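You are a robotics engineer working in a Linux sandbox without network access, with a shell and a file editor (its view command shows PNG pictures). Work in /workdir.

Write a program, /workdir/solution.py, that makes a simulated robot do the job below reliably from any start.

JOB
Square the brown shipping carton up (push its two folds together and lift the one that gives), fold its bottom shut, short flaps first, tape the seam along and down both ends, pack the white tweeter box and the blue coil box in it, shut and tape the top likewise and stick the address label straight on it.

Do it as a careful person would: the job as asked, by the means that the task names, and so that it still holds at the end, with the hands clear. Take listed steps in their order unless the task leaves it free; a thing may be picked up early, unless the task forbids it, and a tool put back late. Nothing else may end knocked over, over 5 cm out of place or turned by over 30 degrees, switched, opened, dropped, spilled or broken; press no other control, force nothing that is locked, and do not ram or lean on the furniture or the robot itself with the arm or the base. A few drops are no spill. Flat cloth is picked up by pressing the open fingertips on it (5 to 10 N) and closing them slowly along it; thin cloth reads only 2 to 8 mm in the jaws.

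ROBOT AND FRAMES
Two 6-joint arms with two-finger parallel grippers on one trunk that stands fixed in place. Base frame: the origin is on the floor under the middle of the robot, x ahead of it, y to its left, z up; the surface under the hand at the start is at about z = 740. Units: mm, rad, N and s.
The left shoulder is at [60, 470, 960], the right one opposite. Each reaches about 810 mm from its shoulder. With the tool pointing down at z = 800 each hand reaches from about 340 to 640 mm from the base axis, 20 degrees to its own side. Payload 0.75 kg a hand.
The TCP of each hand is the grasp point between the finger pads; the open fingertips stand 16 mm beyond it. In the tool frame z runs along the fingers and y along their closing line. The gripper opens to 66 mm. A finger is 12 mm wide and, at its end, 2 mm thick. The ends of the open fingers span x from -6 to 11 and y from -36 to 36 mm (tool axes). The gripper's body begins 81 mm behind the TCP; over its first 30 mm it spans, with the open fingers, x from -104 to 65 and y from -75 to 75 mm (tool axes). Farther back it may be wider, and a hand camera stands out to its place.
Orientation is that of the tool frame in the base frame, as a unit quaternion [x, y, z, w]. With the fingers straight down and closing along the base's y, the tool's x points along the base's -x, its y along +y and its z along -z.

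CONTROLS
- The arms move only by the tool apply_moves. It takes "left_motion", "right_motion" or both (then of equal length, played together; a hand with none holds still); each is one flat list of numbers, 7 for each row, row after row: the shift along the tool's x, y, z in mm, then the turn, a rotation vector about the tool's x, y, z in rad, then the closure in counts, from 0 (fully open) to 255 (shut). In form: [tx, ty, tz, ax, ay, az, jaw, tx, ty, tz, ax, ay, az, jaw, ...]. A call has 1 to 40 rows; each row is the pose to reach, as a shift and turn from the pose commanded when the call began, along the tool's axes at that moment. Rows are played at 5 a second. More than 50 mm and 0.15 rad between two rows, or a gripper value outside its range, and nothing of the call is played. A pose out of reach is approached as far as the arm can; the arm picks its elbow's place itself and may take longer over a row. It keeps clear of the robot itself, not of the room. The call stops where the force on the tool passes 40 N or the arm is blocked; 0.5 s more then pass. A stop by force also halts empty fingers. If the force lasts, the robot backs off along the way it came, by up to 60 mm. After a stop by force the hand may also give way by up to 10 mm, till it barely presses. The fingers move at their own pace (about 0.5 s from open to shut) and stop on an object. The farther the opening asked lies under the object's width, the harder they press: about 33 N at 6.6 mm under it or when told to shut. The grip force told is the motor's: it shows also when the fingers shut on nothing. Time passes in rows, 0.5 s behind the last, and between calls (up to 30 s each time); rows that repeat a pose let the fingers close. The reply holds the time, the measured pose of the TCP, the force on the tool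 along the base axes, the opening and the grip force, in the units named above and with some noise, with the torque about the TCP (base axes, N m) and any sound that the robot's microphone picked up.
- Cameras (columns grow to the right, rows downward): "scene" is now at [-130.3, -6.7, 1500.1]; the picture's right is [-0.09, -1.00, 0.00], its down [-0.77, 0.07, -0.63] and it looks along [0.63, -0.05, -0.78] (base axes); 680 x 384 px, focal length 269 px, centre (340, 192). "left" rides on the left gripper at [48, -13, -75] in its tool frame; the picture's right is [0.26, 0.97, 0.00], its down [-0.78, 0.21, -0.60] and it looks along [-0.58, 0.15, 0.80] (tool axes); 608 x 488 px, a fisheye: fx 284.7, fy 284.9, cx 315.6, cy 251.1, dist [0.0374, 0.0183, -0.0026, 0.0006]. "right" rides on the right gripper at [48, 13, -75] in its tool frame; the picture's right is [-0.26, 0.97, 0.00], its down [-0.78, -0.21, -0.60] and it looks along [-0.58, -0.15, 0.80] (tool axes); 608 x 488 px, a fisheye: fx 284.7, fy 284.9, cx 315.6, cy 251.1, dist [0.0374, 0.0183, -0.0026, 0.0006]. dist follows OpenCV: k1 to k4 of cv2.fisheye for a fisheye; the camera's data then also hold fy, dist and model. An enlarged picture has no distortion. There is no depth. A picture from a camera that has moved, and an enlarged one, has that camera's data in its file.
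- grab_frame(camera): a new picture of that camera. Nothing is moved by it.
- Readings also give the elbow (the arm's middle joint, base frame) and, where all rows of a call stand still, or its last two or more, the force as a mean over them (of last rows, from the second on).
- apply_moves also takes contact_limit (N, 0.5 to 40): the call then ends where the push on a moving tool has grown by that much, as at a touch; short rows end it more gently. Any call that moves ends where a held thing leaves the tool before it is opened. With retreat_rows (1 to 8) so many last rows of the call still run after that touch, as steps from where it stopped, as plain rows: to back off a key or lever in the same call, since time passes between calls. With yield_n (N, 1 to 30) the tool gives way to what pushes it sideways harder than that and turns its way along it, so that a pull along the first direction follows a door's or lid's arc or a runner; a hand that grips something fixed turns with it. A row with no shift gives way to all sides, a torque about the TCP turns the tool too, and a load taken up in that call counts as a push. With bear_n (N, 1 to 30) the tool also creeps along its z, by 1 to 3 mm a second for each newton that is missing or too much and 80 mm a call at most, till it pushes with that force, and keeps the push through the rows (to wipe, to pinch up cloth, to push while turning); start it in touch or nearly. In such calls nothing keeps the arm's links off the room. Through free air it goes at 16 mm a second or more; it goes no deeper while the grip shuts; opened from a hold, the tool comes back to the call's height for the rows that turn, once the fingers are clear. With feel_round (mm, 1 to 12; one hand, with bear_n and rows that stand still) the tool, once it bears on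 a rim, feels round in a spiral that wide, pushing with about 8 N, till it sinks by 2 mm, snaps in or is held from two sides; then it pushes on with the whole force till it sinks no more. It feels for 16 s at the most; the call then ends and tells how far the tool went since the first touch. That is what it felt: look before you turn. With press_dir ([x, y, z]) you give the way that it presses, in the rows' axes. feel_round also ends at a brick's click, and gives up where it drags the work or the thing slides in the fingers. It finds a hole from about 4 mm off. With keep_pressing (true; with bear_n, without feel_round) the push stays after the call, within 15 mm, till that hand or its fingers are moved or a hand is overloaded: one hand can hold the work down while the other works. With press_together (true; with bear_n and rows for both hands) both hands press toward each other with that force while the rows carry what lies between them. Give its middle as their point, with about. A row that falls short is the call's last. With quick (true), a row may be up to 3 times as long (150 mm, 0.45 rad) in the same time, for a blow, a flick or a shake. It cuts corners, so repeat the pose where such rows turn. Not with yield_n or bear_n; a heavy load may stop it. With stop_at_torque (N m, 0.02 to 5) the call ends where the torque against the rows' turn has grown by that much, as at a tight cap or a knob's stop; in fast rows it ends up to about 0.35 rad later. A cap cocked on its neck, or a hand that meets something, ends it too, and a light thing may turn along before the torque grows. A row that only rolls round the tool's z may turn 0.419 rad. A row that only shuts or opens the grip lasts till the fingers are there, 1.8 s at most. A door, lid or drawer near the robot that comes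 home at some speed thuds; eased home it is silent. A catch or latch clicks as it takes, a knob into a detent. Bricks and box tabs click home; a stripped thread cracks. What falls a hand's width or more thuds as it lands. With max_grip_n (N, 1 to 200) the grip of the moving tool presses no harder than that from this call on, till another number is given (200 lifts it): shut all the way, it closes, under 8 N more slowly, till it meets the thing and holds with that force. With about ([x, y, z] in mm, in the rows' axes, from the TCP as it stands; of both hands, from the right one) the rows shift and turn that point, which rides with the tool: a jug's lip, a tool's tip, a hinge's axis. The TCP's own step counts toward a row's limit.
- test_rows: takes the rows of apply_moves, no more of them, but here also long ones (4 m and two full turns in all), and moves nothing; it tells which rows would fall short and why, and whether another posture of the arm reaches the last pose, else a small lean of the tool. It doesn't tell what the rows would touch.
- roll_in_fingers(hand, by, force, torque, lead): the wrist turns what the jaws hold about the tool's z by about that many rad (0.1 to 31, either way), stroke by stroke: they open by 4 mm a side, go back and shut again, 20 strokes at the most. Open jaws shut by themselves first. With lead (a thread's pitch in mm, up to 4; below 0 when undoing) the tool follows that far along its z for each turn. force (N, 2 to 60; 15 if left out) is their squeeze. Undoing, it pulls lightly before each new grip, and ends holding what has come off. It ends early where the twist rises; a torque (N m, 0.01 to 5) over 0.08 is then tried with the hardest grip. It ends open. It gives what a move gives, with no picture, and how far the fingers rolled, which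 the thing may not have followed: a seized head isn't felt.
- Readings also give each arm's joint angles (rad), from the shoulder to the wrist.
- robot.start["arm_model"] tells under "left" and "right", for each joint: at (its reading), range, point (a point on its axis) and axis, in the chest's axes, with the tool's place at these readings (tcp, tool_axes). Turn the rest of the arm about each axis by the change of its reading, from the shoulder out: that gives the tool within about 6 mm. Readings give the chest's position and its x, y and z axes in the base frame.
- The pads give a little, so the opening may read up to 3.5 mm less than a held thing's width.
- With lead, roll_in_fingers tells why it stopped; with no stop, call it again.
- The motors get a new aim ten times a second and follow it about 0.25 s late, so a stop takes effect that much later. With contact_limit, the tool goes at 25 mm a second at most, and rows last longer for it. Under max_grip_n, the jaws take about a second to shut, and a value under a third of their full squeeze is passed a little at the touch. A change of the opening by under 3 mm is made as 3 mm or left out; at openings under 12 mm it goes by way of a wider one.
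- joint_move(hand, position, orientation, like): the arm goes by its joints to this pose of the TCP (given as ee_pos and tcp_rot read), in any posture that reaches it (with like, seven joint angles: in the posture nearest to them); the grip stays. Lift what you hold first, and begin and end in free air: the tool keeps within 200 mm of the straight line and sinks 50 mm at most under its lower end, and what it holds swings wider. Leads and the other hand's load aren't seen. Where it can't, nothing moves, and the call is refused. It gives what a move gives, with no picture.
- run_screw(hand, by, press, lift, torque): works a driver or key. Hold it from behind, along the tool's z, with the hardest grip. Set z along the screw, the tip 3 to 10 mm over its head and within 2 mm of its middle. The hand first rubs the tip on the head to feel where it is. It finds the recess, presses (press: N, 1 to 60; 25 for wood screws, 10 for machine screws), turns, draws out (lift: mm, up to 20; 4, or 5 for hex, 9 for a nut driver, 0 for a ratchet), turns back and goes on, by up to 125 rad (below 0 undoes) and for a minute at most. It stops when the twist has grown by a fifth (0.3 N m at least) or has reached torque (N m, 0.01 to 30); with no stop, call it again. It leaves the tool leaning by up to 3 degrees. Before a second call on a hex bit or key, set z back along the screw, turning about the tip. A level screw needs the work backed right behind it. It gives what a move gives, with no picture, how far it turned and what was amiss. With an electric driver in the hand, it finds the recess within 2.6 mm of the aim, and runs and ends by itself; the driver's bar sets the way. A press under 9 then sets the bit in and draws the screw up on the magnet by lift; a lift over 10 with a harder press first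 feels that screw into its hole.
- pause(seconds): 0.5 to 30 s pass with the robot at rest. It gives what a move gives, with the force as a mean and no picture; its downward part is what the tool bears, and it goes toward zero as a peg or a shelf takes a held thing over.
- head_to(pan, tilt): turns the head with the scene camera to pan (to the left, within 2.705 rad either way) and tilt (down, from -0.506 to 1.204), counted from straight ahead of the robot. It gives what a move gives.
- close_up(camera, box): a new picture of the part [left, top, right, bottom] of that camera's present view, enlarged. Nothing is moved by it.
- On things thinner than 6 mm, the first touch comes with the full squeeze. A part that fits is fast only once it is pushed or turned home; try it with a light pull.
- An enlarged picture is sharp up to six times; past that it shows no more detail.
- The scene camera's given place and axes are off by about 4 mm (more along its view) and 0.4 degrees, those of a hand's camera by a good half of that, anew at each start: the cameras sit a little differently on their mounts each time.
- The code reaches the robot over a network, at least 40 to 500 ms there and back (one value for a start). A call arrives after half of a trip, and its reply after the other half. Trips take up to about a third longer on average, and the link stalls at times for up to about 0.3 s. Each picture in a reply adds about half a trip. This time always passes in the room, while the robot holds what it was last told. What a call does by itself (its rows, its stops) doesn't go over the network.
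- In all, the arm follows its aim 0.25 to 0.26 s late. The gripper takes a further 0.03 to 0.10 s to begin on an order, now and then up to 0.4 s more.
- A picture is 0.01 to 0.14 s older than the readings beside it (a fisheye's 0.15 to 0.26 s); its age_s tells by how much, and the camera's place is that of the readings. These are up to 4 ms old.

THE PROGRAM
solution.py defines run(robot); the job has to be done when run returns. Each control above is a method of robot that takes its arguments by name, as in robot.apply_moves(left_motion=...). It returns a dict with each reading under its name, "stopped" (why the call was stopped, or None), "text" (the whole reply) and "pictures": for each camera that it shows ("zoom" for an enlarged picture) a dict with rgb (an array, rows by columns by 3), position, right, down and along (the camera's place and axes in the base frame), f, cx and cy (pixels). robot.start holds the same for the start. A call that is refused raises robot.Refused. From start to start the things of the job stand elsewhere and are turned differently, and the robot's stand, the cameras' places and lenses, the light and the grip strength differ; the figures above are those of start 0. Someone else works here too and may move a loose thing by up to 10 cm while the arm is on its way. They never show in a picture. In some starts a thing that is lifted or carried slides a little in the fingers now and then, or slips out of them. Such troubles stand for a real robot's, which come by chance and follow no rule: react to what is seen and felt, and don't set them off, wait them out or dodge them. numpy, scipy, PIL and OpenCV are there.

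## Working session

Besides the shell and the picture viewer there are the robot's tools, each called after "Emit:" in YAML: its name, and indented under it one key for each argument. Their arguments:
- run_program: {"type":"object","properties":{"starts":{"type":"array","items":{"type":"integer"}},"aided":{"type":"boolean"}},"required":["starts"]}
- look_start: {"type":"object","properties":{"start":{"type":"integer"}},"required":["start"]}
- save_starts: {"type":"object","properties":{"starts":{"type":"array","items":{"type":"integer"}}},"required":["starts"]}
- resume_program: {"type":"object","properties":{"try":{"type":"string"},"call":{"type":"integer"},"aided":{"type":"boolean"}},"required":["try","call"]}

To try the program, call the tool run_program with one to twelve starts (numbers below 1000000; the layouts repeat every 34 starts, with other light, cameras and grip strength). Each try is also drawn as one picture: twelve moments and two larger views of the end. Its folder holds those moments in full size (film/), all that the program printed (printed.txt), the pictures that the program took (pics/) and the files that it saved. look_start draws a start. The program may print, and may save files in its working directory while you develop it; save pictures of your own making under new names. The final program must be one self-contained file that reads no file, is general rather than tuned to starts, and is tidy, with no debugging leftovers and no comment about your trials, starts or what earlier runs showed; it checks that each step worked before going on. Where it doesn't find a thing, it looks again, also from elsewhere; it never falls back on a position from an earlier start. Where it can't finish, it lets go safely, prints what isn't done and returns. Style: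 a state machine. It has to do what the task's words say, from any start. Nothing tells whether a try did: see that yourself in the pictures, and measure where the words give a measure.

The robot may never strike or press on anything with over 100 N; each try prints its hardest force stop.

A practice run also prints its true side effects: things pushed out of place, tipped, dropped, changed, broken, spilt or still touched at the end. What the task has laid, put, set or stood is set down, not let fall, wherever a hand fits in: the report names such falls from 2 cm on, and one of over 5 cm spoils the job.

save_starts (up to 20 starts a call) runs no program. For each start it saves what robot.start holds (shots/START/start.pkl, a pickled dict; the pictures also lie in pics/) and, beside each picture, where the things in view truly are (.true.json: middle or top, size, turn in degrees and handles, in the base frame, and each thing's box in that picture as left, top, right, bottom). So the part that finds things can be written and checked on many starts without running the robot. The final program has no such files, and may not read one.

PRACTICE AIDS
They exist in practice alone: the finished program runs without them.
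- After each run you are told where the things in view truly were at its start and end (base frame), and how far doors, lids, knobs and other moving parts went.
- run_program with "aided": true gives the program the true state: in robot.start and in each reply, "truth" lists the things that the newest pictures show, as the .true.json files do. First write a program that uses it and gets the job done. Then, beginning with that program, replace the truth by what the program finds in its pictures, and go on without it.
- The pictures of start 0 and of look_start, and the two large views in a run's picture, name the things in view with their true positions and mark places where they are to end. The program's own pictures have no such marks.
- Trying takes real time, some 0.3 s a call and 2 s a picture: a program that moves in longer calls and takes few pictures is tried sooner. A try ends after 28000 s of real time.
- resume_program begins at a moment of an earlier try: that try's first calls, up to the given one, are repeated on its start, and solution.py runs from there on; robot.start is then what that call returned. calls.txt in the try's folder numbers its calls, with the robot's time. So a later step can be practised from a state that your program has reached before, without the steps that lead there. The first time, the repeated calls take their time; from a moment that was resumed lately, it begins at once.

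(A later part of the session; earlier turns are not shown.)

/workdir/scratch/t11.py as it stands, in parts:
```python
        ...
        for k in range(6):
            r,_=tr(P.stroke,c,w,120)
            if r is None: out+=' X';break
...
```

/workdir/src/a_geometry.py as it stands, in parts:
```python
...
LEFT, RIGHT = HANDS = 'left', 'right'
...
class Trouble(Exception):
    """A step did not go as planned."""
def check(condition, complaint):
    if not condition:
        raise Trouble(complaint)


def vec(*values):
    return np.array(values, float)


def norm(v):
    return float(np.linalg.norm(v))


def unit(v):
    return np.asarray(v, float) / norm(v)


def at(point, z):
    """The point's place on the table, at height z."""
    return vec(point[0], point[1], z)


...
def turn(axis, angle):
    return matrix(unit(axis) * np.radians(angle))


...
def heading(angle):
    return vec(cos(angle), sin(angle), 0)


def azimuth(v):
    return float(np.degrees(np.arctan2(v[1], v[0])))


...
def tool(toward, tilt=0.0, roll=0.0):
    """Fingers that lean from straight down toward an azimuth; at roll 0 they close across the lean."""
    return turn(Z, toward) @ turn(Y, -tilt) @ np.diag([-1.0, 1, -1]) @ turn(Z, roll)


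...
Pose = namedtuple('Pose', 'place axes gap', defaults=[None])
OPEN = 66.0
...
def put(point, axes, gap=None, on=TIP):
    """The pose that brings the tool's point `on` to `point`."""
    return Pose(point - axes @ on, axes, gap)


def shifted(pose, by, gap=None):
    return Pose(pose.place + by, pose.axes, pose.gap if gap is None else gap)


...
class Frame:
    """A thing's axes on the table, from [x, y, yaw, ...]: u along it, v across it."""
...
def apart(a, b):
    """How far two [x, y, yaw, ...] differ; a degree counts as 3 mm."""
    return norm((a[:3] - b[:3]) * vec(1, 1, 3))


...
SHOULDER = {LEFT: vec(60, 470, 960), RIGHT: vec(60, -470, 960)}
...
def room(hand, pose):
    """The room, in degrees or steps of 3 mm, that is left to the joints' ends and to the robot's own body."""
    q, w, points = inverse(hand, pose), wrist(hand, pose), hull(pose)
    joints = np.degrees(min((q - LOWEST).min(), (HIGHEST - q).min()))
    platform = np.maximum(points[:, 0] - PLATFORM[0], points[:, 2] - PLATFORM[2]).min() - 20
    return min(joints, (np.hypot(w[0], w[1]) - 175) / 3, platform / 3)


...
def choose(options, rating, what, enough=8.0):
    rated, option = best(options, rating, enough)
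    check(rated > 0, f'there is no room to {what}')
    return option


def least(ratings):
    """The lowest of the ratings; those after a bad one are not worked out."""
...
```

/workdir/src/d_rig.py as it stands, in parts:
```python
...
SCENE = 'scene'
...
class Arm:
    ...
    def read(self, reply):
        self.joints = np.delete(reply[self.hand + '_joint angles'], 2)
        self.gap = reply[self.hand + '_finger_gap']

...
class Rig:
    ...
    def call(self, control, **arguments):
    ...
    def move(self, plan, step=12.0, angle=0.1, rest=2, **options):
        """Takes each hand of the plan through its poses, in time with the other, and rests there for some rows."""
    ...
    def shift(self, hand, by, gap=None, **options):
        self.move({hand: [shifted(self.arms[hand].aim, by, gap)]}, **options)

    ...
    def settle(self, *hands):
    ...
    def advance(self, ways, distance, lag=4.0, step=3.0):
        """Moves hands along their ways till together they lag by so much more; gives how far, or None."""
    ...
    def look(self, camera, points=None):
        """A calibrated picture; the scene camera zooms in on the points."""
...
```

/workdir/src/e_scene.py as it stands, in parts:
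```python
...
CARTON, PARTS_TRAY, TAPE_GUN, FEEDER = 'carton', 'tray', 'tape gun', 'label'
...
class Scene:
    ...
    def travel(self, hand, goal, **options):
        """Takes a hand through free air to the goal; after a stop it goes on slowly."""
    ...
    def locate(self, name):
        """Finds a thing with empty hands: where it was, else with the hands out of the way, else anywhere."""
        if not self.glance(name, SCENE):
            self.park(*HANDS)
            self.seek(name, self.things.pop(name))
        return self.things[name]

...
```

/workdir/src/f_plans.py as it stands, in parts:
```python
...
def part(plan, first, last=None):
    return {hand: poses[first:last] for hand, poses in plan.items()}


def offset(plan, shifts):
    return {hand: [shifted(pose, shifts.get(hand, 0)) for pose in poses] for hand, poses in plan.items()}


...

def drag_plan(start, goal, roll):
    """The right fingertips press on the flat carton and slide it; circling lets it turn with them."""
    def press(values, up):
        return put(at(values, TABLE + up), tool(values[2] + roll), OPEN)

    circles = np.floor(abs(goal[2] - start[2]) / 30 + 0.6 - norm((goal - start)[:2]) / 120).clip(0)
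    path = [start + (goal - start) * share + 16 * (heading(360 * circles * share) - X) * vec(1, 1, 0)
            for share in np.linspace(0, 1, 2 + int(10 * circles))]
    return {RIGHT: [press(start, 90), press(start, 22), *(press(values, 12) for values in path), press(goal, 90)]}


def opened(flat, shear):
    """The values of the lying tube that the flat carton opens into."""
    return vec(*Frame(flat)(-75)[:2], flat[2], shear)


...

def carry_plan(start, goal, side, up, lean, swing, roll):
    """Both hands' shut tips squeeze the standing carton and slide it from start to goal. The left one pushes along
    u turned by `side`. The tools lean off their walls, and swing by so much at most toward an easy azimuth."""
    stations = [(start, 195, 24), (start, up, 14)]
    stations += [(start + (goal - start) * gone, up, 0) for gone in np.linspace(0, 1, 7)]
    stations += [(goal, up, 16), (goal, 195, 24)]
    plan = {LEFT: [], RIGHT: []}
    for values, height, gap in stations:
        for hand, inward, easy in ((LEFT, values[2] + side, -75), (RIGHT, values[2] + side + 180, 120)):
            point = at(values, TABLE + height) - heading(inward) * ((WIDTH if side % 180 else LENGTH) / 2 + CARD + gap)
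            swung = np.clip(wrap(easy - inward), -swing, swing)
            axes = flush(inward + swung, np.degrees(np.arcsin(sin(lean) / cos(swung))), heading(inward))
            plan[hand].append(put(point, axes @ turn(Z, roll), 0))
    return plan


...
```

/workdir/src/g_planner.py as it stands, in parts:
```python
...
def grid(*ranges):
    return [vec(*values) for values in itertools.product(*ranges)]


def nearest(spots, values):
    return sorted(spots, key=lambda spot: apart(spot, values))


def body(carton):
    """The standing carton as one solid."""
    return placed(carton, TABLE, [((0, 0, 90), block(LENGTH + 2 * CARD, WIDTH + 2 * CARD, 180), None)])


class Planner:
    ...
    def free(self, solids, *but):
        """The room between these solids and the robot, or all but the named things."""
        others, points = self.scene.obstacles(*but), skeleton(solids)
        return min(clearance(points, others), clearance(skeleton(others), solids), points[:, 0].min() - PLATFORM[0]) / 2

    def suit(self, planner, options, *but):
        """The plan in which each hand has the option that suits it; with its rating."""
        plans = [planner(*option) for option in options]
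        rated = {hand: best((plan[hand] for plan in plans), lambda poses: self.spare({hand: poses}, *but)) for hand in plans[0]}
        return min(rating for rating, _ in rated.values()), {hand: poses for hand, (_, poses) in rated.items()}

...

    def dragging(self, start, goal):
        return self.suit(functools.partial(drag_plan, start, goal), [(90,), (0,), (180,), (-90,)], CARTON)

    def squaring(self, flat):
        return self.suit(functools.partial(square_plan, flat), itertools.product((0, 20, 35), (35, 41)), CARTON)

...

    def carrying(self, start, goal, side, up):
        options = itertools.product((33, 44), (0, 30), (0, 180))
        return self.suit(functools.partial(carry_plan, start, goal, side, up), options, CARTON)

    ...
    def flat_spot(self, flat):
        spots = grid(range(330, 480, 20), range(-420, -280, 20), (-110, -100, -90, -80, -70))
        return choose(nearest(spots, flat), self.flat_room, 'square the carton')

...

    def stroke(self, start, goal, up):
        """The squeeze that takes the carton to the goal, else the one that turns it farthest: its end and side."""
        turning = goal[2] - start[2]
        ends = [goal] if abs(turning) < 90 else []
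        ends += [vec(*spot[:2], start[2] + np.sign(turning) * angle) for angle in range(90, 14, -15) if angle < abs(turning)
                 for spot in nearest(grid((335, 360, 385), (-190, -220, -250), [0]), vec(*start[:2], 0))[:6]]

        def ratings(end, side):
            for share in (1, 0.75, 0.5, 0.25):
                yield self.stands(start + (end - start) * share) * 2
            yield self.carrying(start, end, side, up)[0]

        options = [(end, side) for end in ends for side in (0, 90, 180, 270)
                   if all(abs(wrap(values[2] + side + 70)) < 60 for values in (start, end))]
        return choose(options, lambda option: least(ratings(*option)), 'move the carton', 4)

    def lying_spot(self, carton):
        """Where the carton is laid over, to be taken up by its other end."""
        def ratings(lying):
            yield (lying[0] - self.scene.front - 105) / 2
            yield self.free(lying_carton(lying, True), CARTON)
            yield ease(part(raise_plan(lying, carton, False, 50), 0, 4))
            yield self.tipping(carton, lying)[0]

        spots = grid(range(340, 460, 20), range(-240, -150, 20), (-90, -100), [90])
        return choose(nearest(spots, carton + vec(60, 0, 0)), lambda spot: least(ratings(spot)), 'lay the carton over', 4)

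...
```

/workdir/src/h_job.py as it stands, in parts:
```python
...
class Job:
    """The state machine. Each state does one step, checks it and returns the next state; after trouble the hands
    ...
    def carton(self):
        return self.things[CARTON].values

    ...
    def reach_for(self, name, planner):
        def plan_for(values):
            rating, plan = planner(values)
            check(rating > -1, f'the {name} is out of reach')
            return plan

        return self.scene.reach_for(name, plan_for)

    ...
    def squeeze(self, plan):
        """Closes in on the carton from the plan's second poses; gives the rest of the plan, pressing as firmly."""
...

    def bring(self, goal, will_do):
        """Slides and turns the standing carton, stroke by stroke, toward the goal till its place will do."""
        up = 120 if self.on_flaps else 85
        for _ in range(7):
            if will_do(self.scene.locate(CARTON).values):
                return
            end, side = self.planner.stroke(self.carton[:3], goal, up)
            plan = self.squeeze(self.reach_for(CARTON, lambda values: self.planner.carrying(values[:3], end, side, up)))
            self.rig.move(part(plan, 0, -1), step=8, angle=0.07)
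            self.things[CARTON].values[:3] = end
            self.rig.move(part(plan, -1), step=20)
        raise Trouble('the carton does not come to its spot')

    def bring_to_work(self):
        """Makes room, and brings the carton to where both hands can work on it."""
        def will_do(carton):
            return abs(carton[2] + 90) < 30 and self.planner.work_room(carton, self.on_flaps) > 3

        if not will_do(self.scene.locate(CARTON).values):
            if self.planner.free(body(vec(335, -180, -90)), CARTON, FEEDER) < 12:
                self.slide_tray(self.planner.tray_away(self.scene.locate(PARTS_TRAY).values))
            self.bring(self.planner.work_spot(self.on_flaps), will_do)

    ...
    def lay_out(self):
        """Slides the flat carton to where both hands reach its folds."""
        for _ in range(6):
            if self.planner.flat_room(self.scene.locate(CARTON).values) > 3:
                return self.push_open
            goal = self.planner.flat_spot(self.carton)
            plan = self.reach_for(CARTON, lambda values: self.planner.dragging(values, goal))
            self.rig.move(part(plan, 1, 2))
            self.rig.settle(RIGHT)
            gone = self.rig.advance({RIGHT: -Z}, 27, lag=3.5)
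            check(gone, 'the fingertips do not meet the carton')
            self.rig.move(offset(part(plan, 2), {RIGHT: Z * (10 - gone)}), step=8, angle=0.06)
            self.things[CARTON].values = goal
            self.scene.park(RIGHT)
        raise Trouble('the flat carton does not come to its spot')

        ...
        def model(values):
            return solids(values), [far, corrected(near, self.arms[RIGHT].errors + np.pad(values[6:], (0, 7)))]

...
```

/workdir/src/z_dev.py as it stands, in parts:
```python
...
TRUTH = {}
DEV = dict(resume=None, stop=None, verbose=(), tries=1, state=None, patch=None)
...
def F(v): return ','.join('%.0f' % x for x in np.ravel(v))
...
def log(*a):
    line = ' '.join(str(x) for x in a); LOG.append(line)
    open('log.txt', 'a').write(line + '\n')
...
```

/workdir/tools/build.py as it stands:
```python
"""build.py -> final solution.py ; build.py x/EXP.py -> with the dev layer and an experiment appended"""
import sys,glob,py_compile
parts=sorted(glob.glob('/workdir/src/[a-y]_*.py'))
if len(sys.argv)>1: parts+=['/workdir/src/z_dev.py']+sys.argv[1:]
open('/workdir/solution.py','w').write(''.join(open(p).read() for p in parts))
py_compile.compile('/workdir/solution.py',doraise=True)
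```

```bash
cd /workdir && cat > tools/lg.sh <<'E'
#!/bin/bash
# lg.sh [run-glob] [from-regex] : log of the latest (or given) run
cd /workdir; d=$(ls -d runs/${1:-}* | tail -1); echo $d; sed -n "/${2:-.}/,\$p" $d/log.txt
E
chmod +x tools/lg.sh; tools/lg.sh "" "make_room"
```

```text
runs/083_start27
STATE make_room 60 t=0
  see 61 tray 340,69,-84 0.80/61 
  see 62 tray 340,69,-84 0.76/58 
  m 63 l 332,159,827 lag 1,-0,-3 g17 F-3,-0,3
  see 65 tray 339,69,-84 0.90/78 
  m 66 l 330,159,763 lag 0,-1,-2 g17 F1,-2,6
  m 67 l 330,160,762 lag -0,1,-3 g17 F10,-9,-6
  m 68 l 330,159,764 lag 0,0,-1 g17 F10,-8,-8
  m 69 l 331,160,748 lag 1,0,1 g17 F1,-0,6
  m 70 l 331,159,747 lag 1,0,0 g5 F4,-1,9
  m 71 l 329,201,748 lag -1,-4,1 g5 F10,-12,-8
  m 72 l 329,201,748 lag -1,-4,1 g17 F2,-1,0
  m 73 l 329,206,828 lag -1,1,-2 g17 F-2,-1,-11
  m 74 l 240,229,1022 lag 0,-1,-2 g17 F0,1,-9
  see 75 tray 337,110,-85 0.80/41 
  see 76 white 340,65,93 0.98/41 
  see 77 blue 333,155,97 1.00/44 
STATE lay_out 77 t=0
  see 78 carton 411,-318,-72 0.79/176  C 383,-249,742 y-73 t0 I 340,-262,818
  see 79 carton 412,-320,-73 0.79/176  C 383,-249,742 y-73 t0 I 340,-262,818
  m 80 r 414,-320,833 lag 2,1,3 g66 F4,1,6
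  see 82 carton 411,-318,-73 0.70/167 bw=178 lw=2 C 383,-249,742 y-73 t0 I 340,-262,818
  m 83 r 414,-317,765 lag 3,1,3 g66 F5,2,6
  m 84 r 411,-318,762 lag 0,-1,-0 g66 F4,2,5
  adv 89 15.0 r 411,-318,753 lag 0,-1,6
  m 90 r 368,-299,823 lag -0,-1,-2 g66 F-2,-1,-10
  m 91 r 301,-738,1041 lag 1,1,-3 g66 F1,-0,-9
  see 92 carton 383,-302,-74 0.75/164 bw=178 lw=2 C 356,-229,742 y-74 t0 I 313,-241,818
  see 93 carton 384,-302,-74 0.76/166  C 356,-229,742 y-74 t0 I 313,-241,818
  m 94 r 387,-302,834 lag 4,-0,4 g66 F2,-0,5
  see 96 carton 382,-298,-74 0.70/169 bw=178 lw=2 C 356,-229,742 y-74 t0 I 313,-241,818
  m 97 r 386,-298,765 lag 4,-0,3 g66 F4,1,6
  m 98 r 383,-299,762 lag 1,-1,0 g66 F4,1,6
  adv 103 15.0 r 383,-298,753 lag 1,0,6
  m 104 r 369,-296,824 lag 0,0,-1 g66 F1,-1,-10
  m 105 r 301,-740,1042 lag 1,-0,-2 g66 F1,1,-9
  see 106 carton 379,-300,-75 0.74/159 bw=178 lw=2 C 352,-226,742 y-75 t0 I 309,-238,818
  see 107 carton 379,-300,-75 0.74/160  C 352,-226,742 y-75 t0 I 309,-238,818
  m 108 r 381,-300,833 lag 3,0,3 g66 F3,1,6
  see 110 carton 377,-296,-75 0.68/164 bw=178 lw=2 C 352,-226,742 y-75 t0 I 309,-238,818
  m 111 r 381,-296,765 lag 4,-0,3 g66 F4,2,7
  m 112 r 377,-296,763 lag 0,0,1 g66 F4,2,5
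  adv 117 15.0 r 378,-296,753 lag 1,0,6
  m 118 r 368,-297,823 lag -0,-1,-2 g66 F-3,-2,-10
  m 119 r 302,-741,1042 lag 2,-1,-2 g66 F1,1,-8
  see 120 carton 377,-299,-75 0.74/159 bw=178 lw=2 C 351,-226,742 y-75 t0 I 308,-237,818
  see 121 carton 377,-299,-75 0.73/156  C 351,-226,742 y-75 t0 I 308,-237,818
  m 122 r 381,-300,832 lag 3,-1,2 g66 F2,2,6
  see 124 carton 376,-296,-76 0.70/167 bw=178 lw=2 C 351,-226,742 y-75 t0 I 308,-237,818
  m 125 r 380,-296,765 lag 4,0,3 g66 F4,2,5
  m 126 r 377,-296,762 lag 1,0,0 g66 F5,0,6
  adv 131 15.0 r 377,-296,753 lag 1,0,6
  m 132 r 369,-297,822 lag 0,-0,-3 g66 F-2,-0,-9
  m 133 r 301,-741,1042 lag 1,-1,-2 g66 F1,1,-9
  see 134 carton 377,-299,-75 0.73/155 bw=178 lw=2 C 351,-225,742 y-75 t0 I 308,-237,818
  see 135 carton 377,-299,-75 0.72/158  C 351,-225,742 y-75 t0 I 308,-237,818
  m 136 r 381,-300,832 lag 4,-1,2 g66 F4,2,6
  see 138 carton 376,-295,-75 0.68/164 bw=178 lw=2 C 351,-225,742 y-75 t0 I 308,-237,818
  m 139 r 379,-295,764 lag 3,-0,2 g66 F2,-0,6
  m 140 r 378,-294,763 lag 2,1,1 g66 F4,1,6
  m 141 r 376,-295,762 lag -0,-0,-0 g66 F5,2,6
  adv 145 12.0 r 376,-296,753 lag -0,-0,3
  m 146 r 368,-297,825 lag -1,-1,-3 g66 F-2,-2,-10
  m 147 r 302,-741,1041 lag 2,-1,-3 g66 F0,1,-9
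  see 148 carton 377,-299,-75 0.72/152 bw=178 lw=2 C 351,-225,742 y-75 t0 I 308,-237,818
  see 149 carton 377,-299,-75 0.73/161  C 351,-225,742 y-75 t0 I 308,-237,818
  m 150 r 380,-299,832 lag 3,-1,2 g66 F2,1,6
  see 152 carton 375,-295,-75 0.65/155 bw=178 lw=2 C 351,-225,742 y-75 t0 I 308,-237,818
  m 153 r 379,-295,764 lag 3,0,2 g66 F4,2,6
  m 154 r 376,-295,762 lag 1,-0,0 g66 F5,1,6
  adv 159 15.0 r 376,-295,753 lag 1,-0,6
  m 160 r 368,-297,823 lag -0,-1,-2 g66 F-1,-2,-10
  m 161 r 302,-740,1041 lag 2,-1,-3 g66 F0,1,-10
```

```bash
cd /workdir && cat > x/d1.py <<'E'
def exp(self):
    rig, sc = self.rig, self.scene
    def true():
        TRUTH.clear(); rig.look(SCENE, self.things[CARTON].corners); C = TRUTH['C']; return vec(*(vec(*C['centre']) + 75 * heading(C['yaw']))[:2], C['yaw'])
    c = true(); sc.travel(RIGHT, put(at(c, 800), tool(10), OPEN)); rig.shift(RIGHT, -Z * 40); rig.settle(RIGHT); rig.advance({RIGHT: -Z}, 27, lag=3.5)
    for turning, circles, r, dz in ((-20, 1, 20, 0), (-20, 2, 20, 0), (40, 2, 25, 2), (-20, 1, 30, 0)):
        a = rig.arms[RIGHT].aim; a = shifted(a, Z * dz)
        rig.move({RIGHT: [Pose(a.place + r * (X - heading(360 * circles * s)), turn(Z, turning * s) @ a.axes) for s in np.linspace(0, 1, 12 * circles + 1)]}, step=12, angle=0.06)
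        d = true(); print(turning, circles, r, F(d - c), F(rig.arms[RIGHT].lag), end=' | '); c = d
    for by in (X * 50, -Y * 50, Y * 50 - X * 50):
        rig.shift(RIGHT, by); d = true(); print(F(by), F(d - c), F(rig.arms[RIGHT].lag), end=' | '); c = d
    rig.shift(RIGHT, Z * 100)
    for hand, P in ((LEFT, [put(vec(x, -100, 900), tool(-60, 10), 0) for x in (140, 170, 190, 210)]),):
        for p in P:
            sc.travel(hand, shifted(p, Z * 40)); s = rig.arms[hand].sent
            rows = [float(x) for k in range(1, 31) for x in (*(s.axes.T @ (-Z * 6 * k)), 0, 0, 0, 255)]
            print(F(p.place), rig.call('test_rows', left_motion=rows)['text'][:230])
    raise Halt
Job.exp = exp
DEV.update(resume='083_start27/m77', state='exp')
E
python3 tools/build.py x/d1.py; ls runs/083_start27/*.pkl | grep /m
```

```text
runs/083_start27/m0.pkl
runs/083_start27/m60.pkl
runs/083_start27/m77.pkl
```

Emit:
resume_program:
  try: "083_start27"
  call: 77
  aided: true

```text
start 27: the program ran to its end; ended at 254 s after 33 calls; force stops 0; side effects: none; picture: runs/084_start27/film.png
truly, at the start (base frame, mm): brown shipping carton middle [383.0, -249.0, 742.0], turned -73.0 degrees; white tweeter box middle [339.0, 22.0, 769.0], turned 93.0 degrees; brown shipping carton inside top [340.0, -262.0, 818.0], turned -73.0 degrees; blue coil box middle [330.0, 111.0, 765.0], turned 97.0 degrees; address label middle [507.0, 14.0, 815.0], turned -123.0 degrees; orange parts tray middle [335.0, 66.0, 746.0], turned 95.0 degrees; label feeder middle [529.0, -1.0, 777.0], turned -123.0 degrees; brown shipping carton back wall middle [427.0, -392.0, 751.0], turned to 178.0 degrees (shut 90.0, open 0.0); brown shipping carton back top flap middle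 [512.0, -365.0, 751.0], turned to 0.0 degrees (shut 90.0, open 0.0); brown shipping carton back bottom flap middle [343.0, -418.0, 751.0], turned to 0.0 degrees (shut 90.0, open 0.0); brown shipping carton left top flap middle [453.0, -190.0, 748.0], turned to 0.0 degrees (shut 90.0, open 0.0); brown shipping carton left wall middle [372.0, -215.0, 748.0], turned to 2.0 degrees (shut 90.0, open 0.0); brown shipping carton front top flap middle [467.0, -222.0, 742.0], turned to 0.0 degrees (shut 90.0, open 0.0); brown shipping carton front bottom flap middle [298.0, -275.0, 742.0], turned to 0.0 degrees (shut 90.0, open 0.0); red tape gun middle [460.0, -595.0, 769.0], turned 10.0 degrees; brown shipping carton left bottom flap middle [291.0, -241.0, 748.0], turned to 0.0 degrees (shut 90.0, open 0.0)
truly, at the end (base frame, mm): brown shipping carton middle [451.0, -240.0, 742.0], turned -91.0 degrees; white tweeter box middle [336.0, 62.0, 769.0], turned 93.0 degrees; brown shipping carton inside top [406.0, -239.0, 818.0], turned -91.0 degrees; blue coil box middle [329.0, 152.0, 765.0], turned 97.0 degrees; address label middle [507.0, 14.0, 815.0], turned -123.0 degrees; brown shipping carton back bottom flap middle [358.0, -388.0, 751.0], turned to 0.5 degrees (shut 90.0, open 0.0); brown shipping carton back wall middle [447.0, -390.0, 751.0], turned to 178.0 degrees (shut 90.0, open 0.0); brown shipping carton front bottom flap middle [362.0, -238.0, 742.0], turned to 0.0 degrees (shut 90.0, open 0.0); brown shipping carton left bottom flap middle [366.0, -203.0, 748.0], turned to 0.0 degrees (shut 90.0, open 0.0); brown shipping carton left wall middle [451.0, -205.0, 748.0], turned to 2.0 degrees (shut 90.0, open 0.0); brown shipping carton back top flap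 middle [536.0, -392.0, 751.0], turned to 0.0 degrees (shut 90.0, open 0.0); brown shipping carton front top flap middle [539.0, -243.0, 742.0], turned to 0.0 degrees (shut 90.0, open 0.0); brown shipping carton left top flap middle [536.0, -207.0, 748.0], turned to 0.0 degrees (shut 90.0, open 0.0); red tape gun middle [461.0, -599.0, 769.0], turned 9.0 degrees; orange parts tray middle [332.0, 107.0, 746.0], turned 95.0 degrees; label feeder middle [529.0, -1.0, 777.0], turned -123.0 degrees
truly, parts that move: brown shipping carton back wall turns from 90 (shut) to 0 (open) degrees: 178 at the start, 178 to 178 on the way, 178 at the end; brown shipping carton back top flap turns from 90 (shut) to 0 (open) degrees: 0 at the start, 0 to 0 on the way, 0 at the end; brown shipping carton back bottom flap turns from 90 (shut) to 0 (open) degrees: 0 at the start, 0 to 0.5 on the way, 0.5 at the end; brown shipping carton left top flap turns from 90 (shut) to 0 (open) degrees: 0 at the start, 0 to 0 on the way, 0 at the end; brown shipping carton left wall turns from 90 (shut) to 0 (open) degrees: 2 at the start, 2 to 2 on the way, 2 at the end; brown shipping carton front top flap turns from 90 (shut) to 0 (open) degrees: 0 at the start, 0 to 0 on the way, 0 at the end; brown shipping carton front bottom flap turns from 90 (shut) to 0 (open) degrees: 0 at the start, 0 to 0 on the way, 0 at the end; brown shipping carton left bottom flap turns from 90 (shut) to 0 (open) degrees: 0 at the start, 0 to 0 on the way, 0 at the end
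-20 1 20 13,4,-11 3,3,5 | -20 2 20 4,3,-6 5,4,5 | 40 2 25 7,9,22 2,3,3 | -20 1 30 11,-9,-10 3,2,3 | 50,0,0 37,1,0 -0,2,3 | -0,-50,-0 1,-31,1 1,5,2 | -50,50,0 -29,27,-14 4,-2,3 | 139,-98,916 left hand would fall short: row 19, 20, 21, 22, 23, 24, 25, 26, 27, 28, 29, 30 (row 19: the arm would meet the robot's body; short by 8.0 mm and 0.0 rad; no clear posture reaches the last pose from here)
169,-98,916 left hand would fall short: row 19, 20, 21, 22, 23, 24, 25, 26, 27, 28, 29, 30 (row 19: the arm would meet the robot's body; short by 8.0 mm and 0.0 rad; no clear posture reaches the last pose from here)
189,-98,916 left hand would fall short: row 21, 22, 23, 24, 25, 26, 27, 28, 29, 30 (row 21: the arm would meet the robot's body; short by 6.0 mm and 0.0 rad; no clear posture reaches the last pose from here)
209,-98,916 left hand would fall short: row 27, 28, 29, 30 (row 27: the arm would meet the robot's body; short by 6.0 mm and 0.0 rad; no clear posture reaches the last pose from here; it does with the tool turned by [-0.122, 0.227, -0.052] ra
calls 110
```

```bash
cd /workdir
cat > tools/ed.py <<'E'
def sub(f,a,b):
    f='/workdir/src/'+f;s=open(f).read();assert s.count(a)==1,(f,a,s.count(a));open(f,'w').write(s.replace(a,b))
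def cut(f,a,b,new):
    """replace from the start of a up to the start of b"""
    f='/workdir/src/'+f;s=open(f).read();assert s.count(a)==1,(f,a,s.count(a));i=s.index(a);j=s.index(b,i+1) if b else len(s);open(f,'w').write(s[:i]+new+s[j:])
A,B,C,D,E,P,G,J='a_geometry.py b_vision.py c_things.py d_rig.py e_scene.py f_plans.py g_planner.py h_job.py'.split()
E
cd tools && python3 - <<'E'
from ed import *
sub(A,".min() - 20\n",".min() - 5\n")
cut(P,'def drag_plan','def opened','''def drag_plan(start, goal, tilt, roll):
    """Shut fingertips press on the flat carton and slide it: the right ones, and to turn it the left ones too."""
    path = [Frame(start + (goal - start) * share) for share in np.linspace(0, 1, 7)]
    points = {RIGHT: vec(0, 0)}
    if abs(goal[2] - start[2]) > 5:
        near = min((vec(*point) for point in itertools.product((-160, -80, 0, 80, 160), (-95, 0, 95))),
                   key=lambda point: max(norm(frame(*point) - SHOULDER[LEFT]) + 5 * max(250 - frame(*point)[0], 0) for frame in path))
        points = {LEFT: near, RIGHT: near - unit(near) * 180}
    stations = [(path[0], 90), (path[0], 22), *((frame, 12) for frame in path), (path[-1], 90)]
    return {hand: [put(frame(*point, up), tool(-60, tilt, roll) if hand == LEFT else tool(70, 25, roll), 0)
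                   for frame, up in stations] for hand, point in points.items()}


''')
sub(P,'''def carry_plan(start, goal, side, up, lean, swing, roll):
    """Both hands' shut tips squeeze the standing carton and slide it from start to goal. The left one pushes along
    u turned by `side`. The tools lean off their walls, and swing by so much at most toward an easy azimuth."""
''','''def carry_plan(start, goal, up, lean, swing, roll):
    """Both hands' shut tips squeeze the standing carton and slide it from start to goal. The tools lean off their
    walls, and swing by so much at most toward an easy azimuth."""
    side = 90 * round((-72 - (start[2] + goal[2]) / 2) / 90)
''')
cut(G,'    def dragging','    def squaring','''    def dragging(self, start, goal):
        return self.suit(functools.partial(drag_plan, start, goal), itertools.product((33, 42), (90, -90)), CARTON)

''')
sub(G,"def carrying(self, start, goal, side, up):\n","def carrying(self, start, goal, on_flaps):\n")
sub(G,"functools.partial(carry_plan, start, goal, side, up)","functools.partial(carry_plan, start, goal, 120 if on_flaps else 85)")
cut(G,'    def stroke','    def lying_spot','''    def stroke(self, start, goal, spots, model, planner):
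        """Where the carton's next move ends: at the goal, else turned as far as can be, else nearer to the goal."""
        def ratings(end):
            yield (end[0] - self.scene.front - 35) / 2
            for share in (1, 0.75, 0.5, 0.25):
                yield self.free(model(start + (end - start) * share), CARTON) * 2 + leeway
            yield planner(start, end)[0]

        turning, leeway = goal[2] - start[2], max(0, 6 - self.free(model(start), CARTON) * 2)
        ends = [goal] if abs(turning) < 90 else []
        ends += [vec(*spot[:2], start[2] + np.sign(turning) * angle) for angle in range(90, -1, -15) if angle < abs(turning)
                 for spot in nearest(spots, goal)]
        return choose((end for end in ends if apart(end, start) > 8), lambda end: least(ratings(end)), 'move the carton', 4)

''')
cut(J,'    def bring(self','    def bring_to_work','''    def bring(self, goal, will_do):
        """Slides and turns the standing carton, stroke by stroke, toward the goal till its place will do."""
        carrying = functools.partial(self.planner.carrying, on_flaps=self.on_flaps)
        for _ in range(7):
            if will_do(self.scene.locate(CARTON).values):
                return
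            end = self.planner.stroke(self.carton[:3], goal, TURNING_SPOTS, body, carrying)
            plan = self.squeeze(self.reach_for(CARTON, lambda values: carrying(values[:3], end)))
            self.rig.move(part(plan, 0, -1), step=8, angle=0.07)
            self.things[CARTON].values[:3] = end
            self.rig.move(part(plan, -1), step=20)
        raise Trouble('the carton does not come to its spot')

''')
cut(J,'            goal = self.planner.flat_spot','        raise Trouble(\'the flat','''            end = self.planner.stroke(self.carton, self.planner.flat_spot(self.carton), FLAT_SPOTS, flat_carton, self.planner.dragging)
            plan = self.reach_for(CARTON, lambda values: self.planner.dragging(values, end))
            self.rig.move(part(plan, 1, 2))
            self.rig.settle(*plan)
            depths = {hand: self.rig.advance({hand: -Z}, 27, lag=2.5) for hand in plan}
            check(all(depths.values()), 'the fingertips do not meet the carton')
            plan = offset(plan, {hand: Z * (10 - depth) for hand, depth in depths.items()})
            self.rig.move(part(plan, 2, -1), step=8)
            self.things[CARTON].values = end
            self.rig.move(part(plan, -1), step=20)
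''')
sub(G,'''def body(carton):''','''FLAT_SPOTS = grid(range(330, 480, 20), range(-400, -230, 30), [0])
TURNING_SPOTS = grid((335, 360, 385), (-190, -220, -250), [0])


def body(carton):''')
E
cd .. && sed -i 's/r,_=tr(P.stroke,c,w,120)/r,_=tr(P.stroke,c,w,TURNING_SPOTS,body,functools.partial(P.carrying,on_flaps=len(sys.argv)%2))/; s/c=r\[0\];/c=r;/' scratch/t11.py && python3 tools/build.py x/full.py && time python3 tools/mock.py 27 1 15
```

```text
survey 0 | make_room 6 | lay_out 17 | push_open 27 | overbend 41 | stand_up 49 | fold_short 62 | fold_long 73 | tape 84 | turn_round 100 | tape 131 | lay_over 147 | stand_up2 158 | pack2 172 | pack2 195 | fold_short2 206 | fold_long2 237 | tape2 248 | turn_round2 264 | turn_round: the carton does not come to its spot
Not done: shut the top, stick the label on, put the tray back.
calls 330
mock 27 calls 330 rows 4015 pics 1
survey 0 | make_room 6 | lay_out 17 | lay_out: the flat carton does not come to its spot
Not done: square the carton, shut the bottom, pack the boxes, shut the top, stick the label on, put the tray back.
calls 66
mock 1 calls 66 rows 506 pics 1
survey 0 | make_room 6 | lay_out 17 | push_open 35 | overbend 49 | stand_up 57 | fold_short 70 | fold_long 81 | tape 92 | turn_round 109 | tape 133 | lay_over 150 | lay_over: there is no room to lay the carton over
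Not done: pack the boxes, shut the top, stick the label on, put the tray back.
calls 152
mock 15 calls 152 rows 2029 pics 1
real	1m49.083s
user	1m48.998s
sys	0m0.084s
```

```bash
cd /workdir; ls; wc -l src/*
```

```text
__pycache__
dev
pics
runs
scratch
shots
solution.py
src
start0
tools
x
  245 src/a_geometry.py
  261 src/b_vision.py
   94 src/c_things.py
  185 src/d_rig.py
  227 src/e_scene.py
  200 src/f_plans.py
  176 src/g_planner.py
  368 src/h_job.py
  108 src/z_dev.py
 1864 total
```

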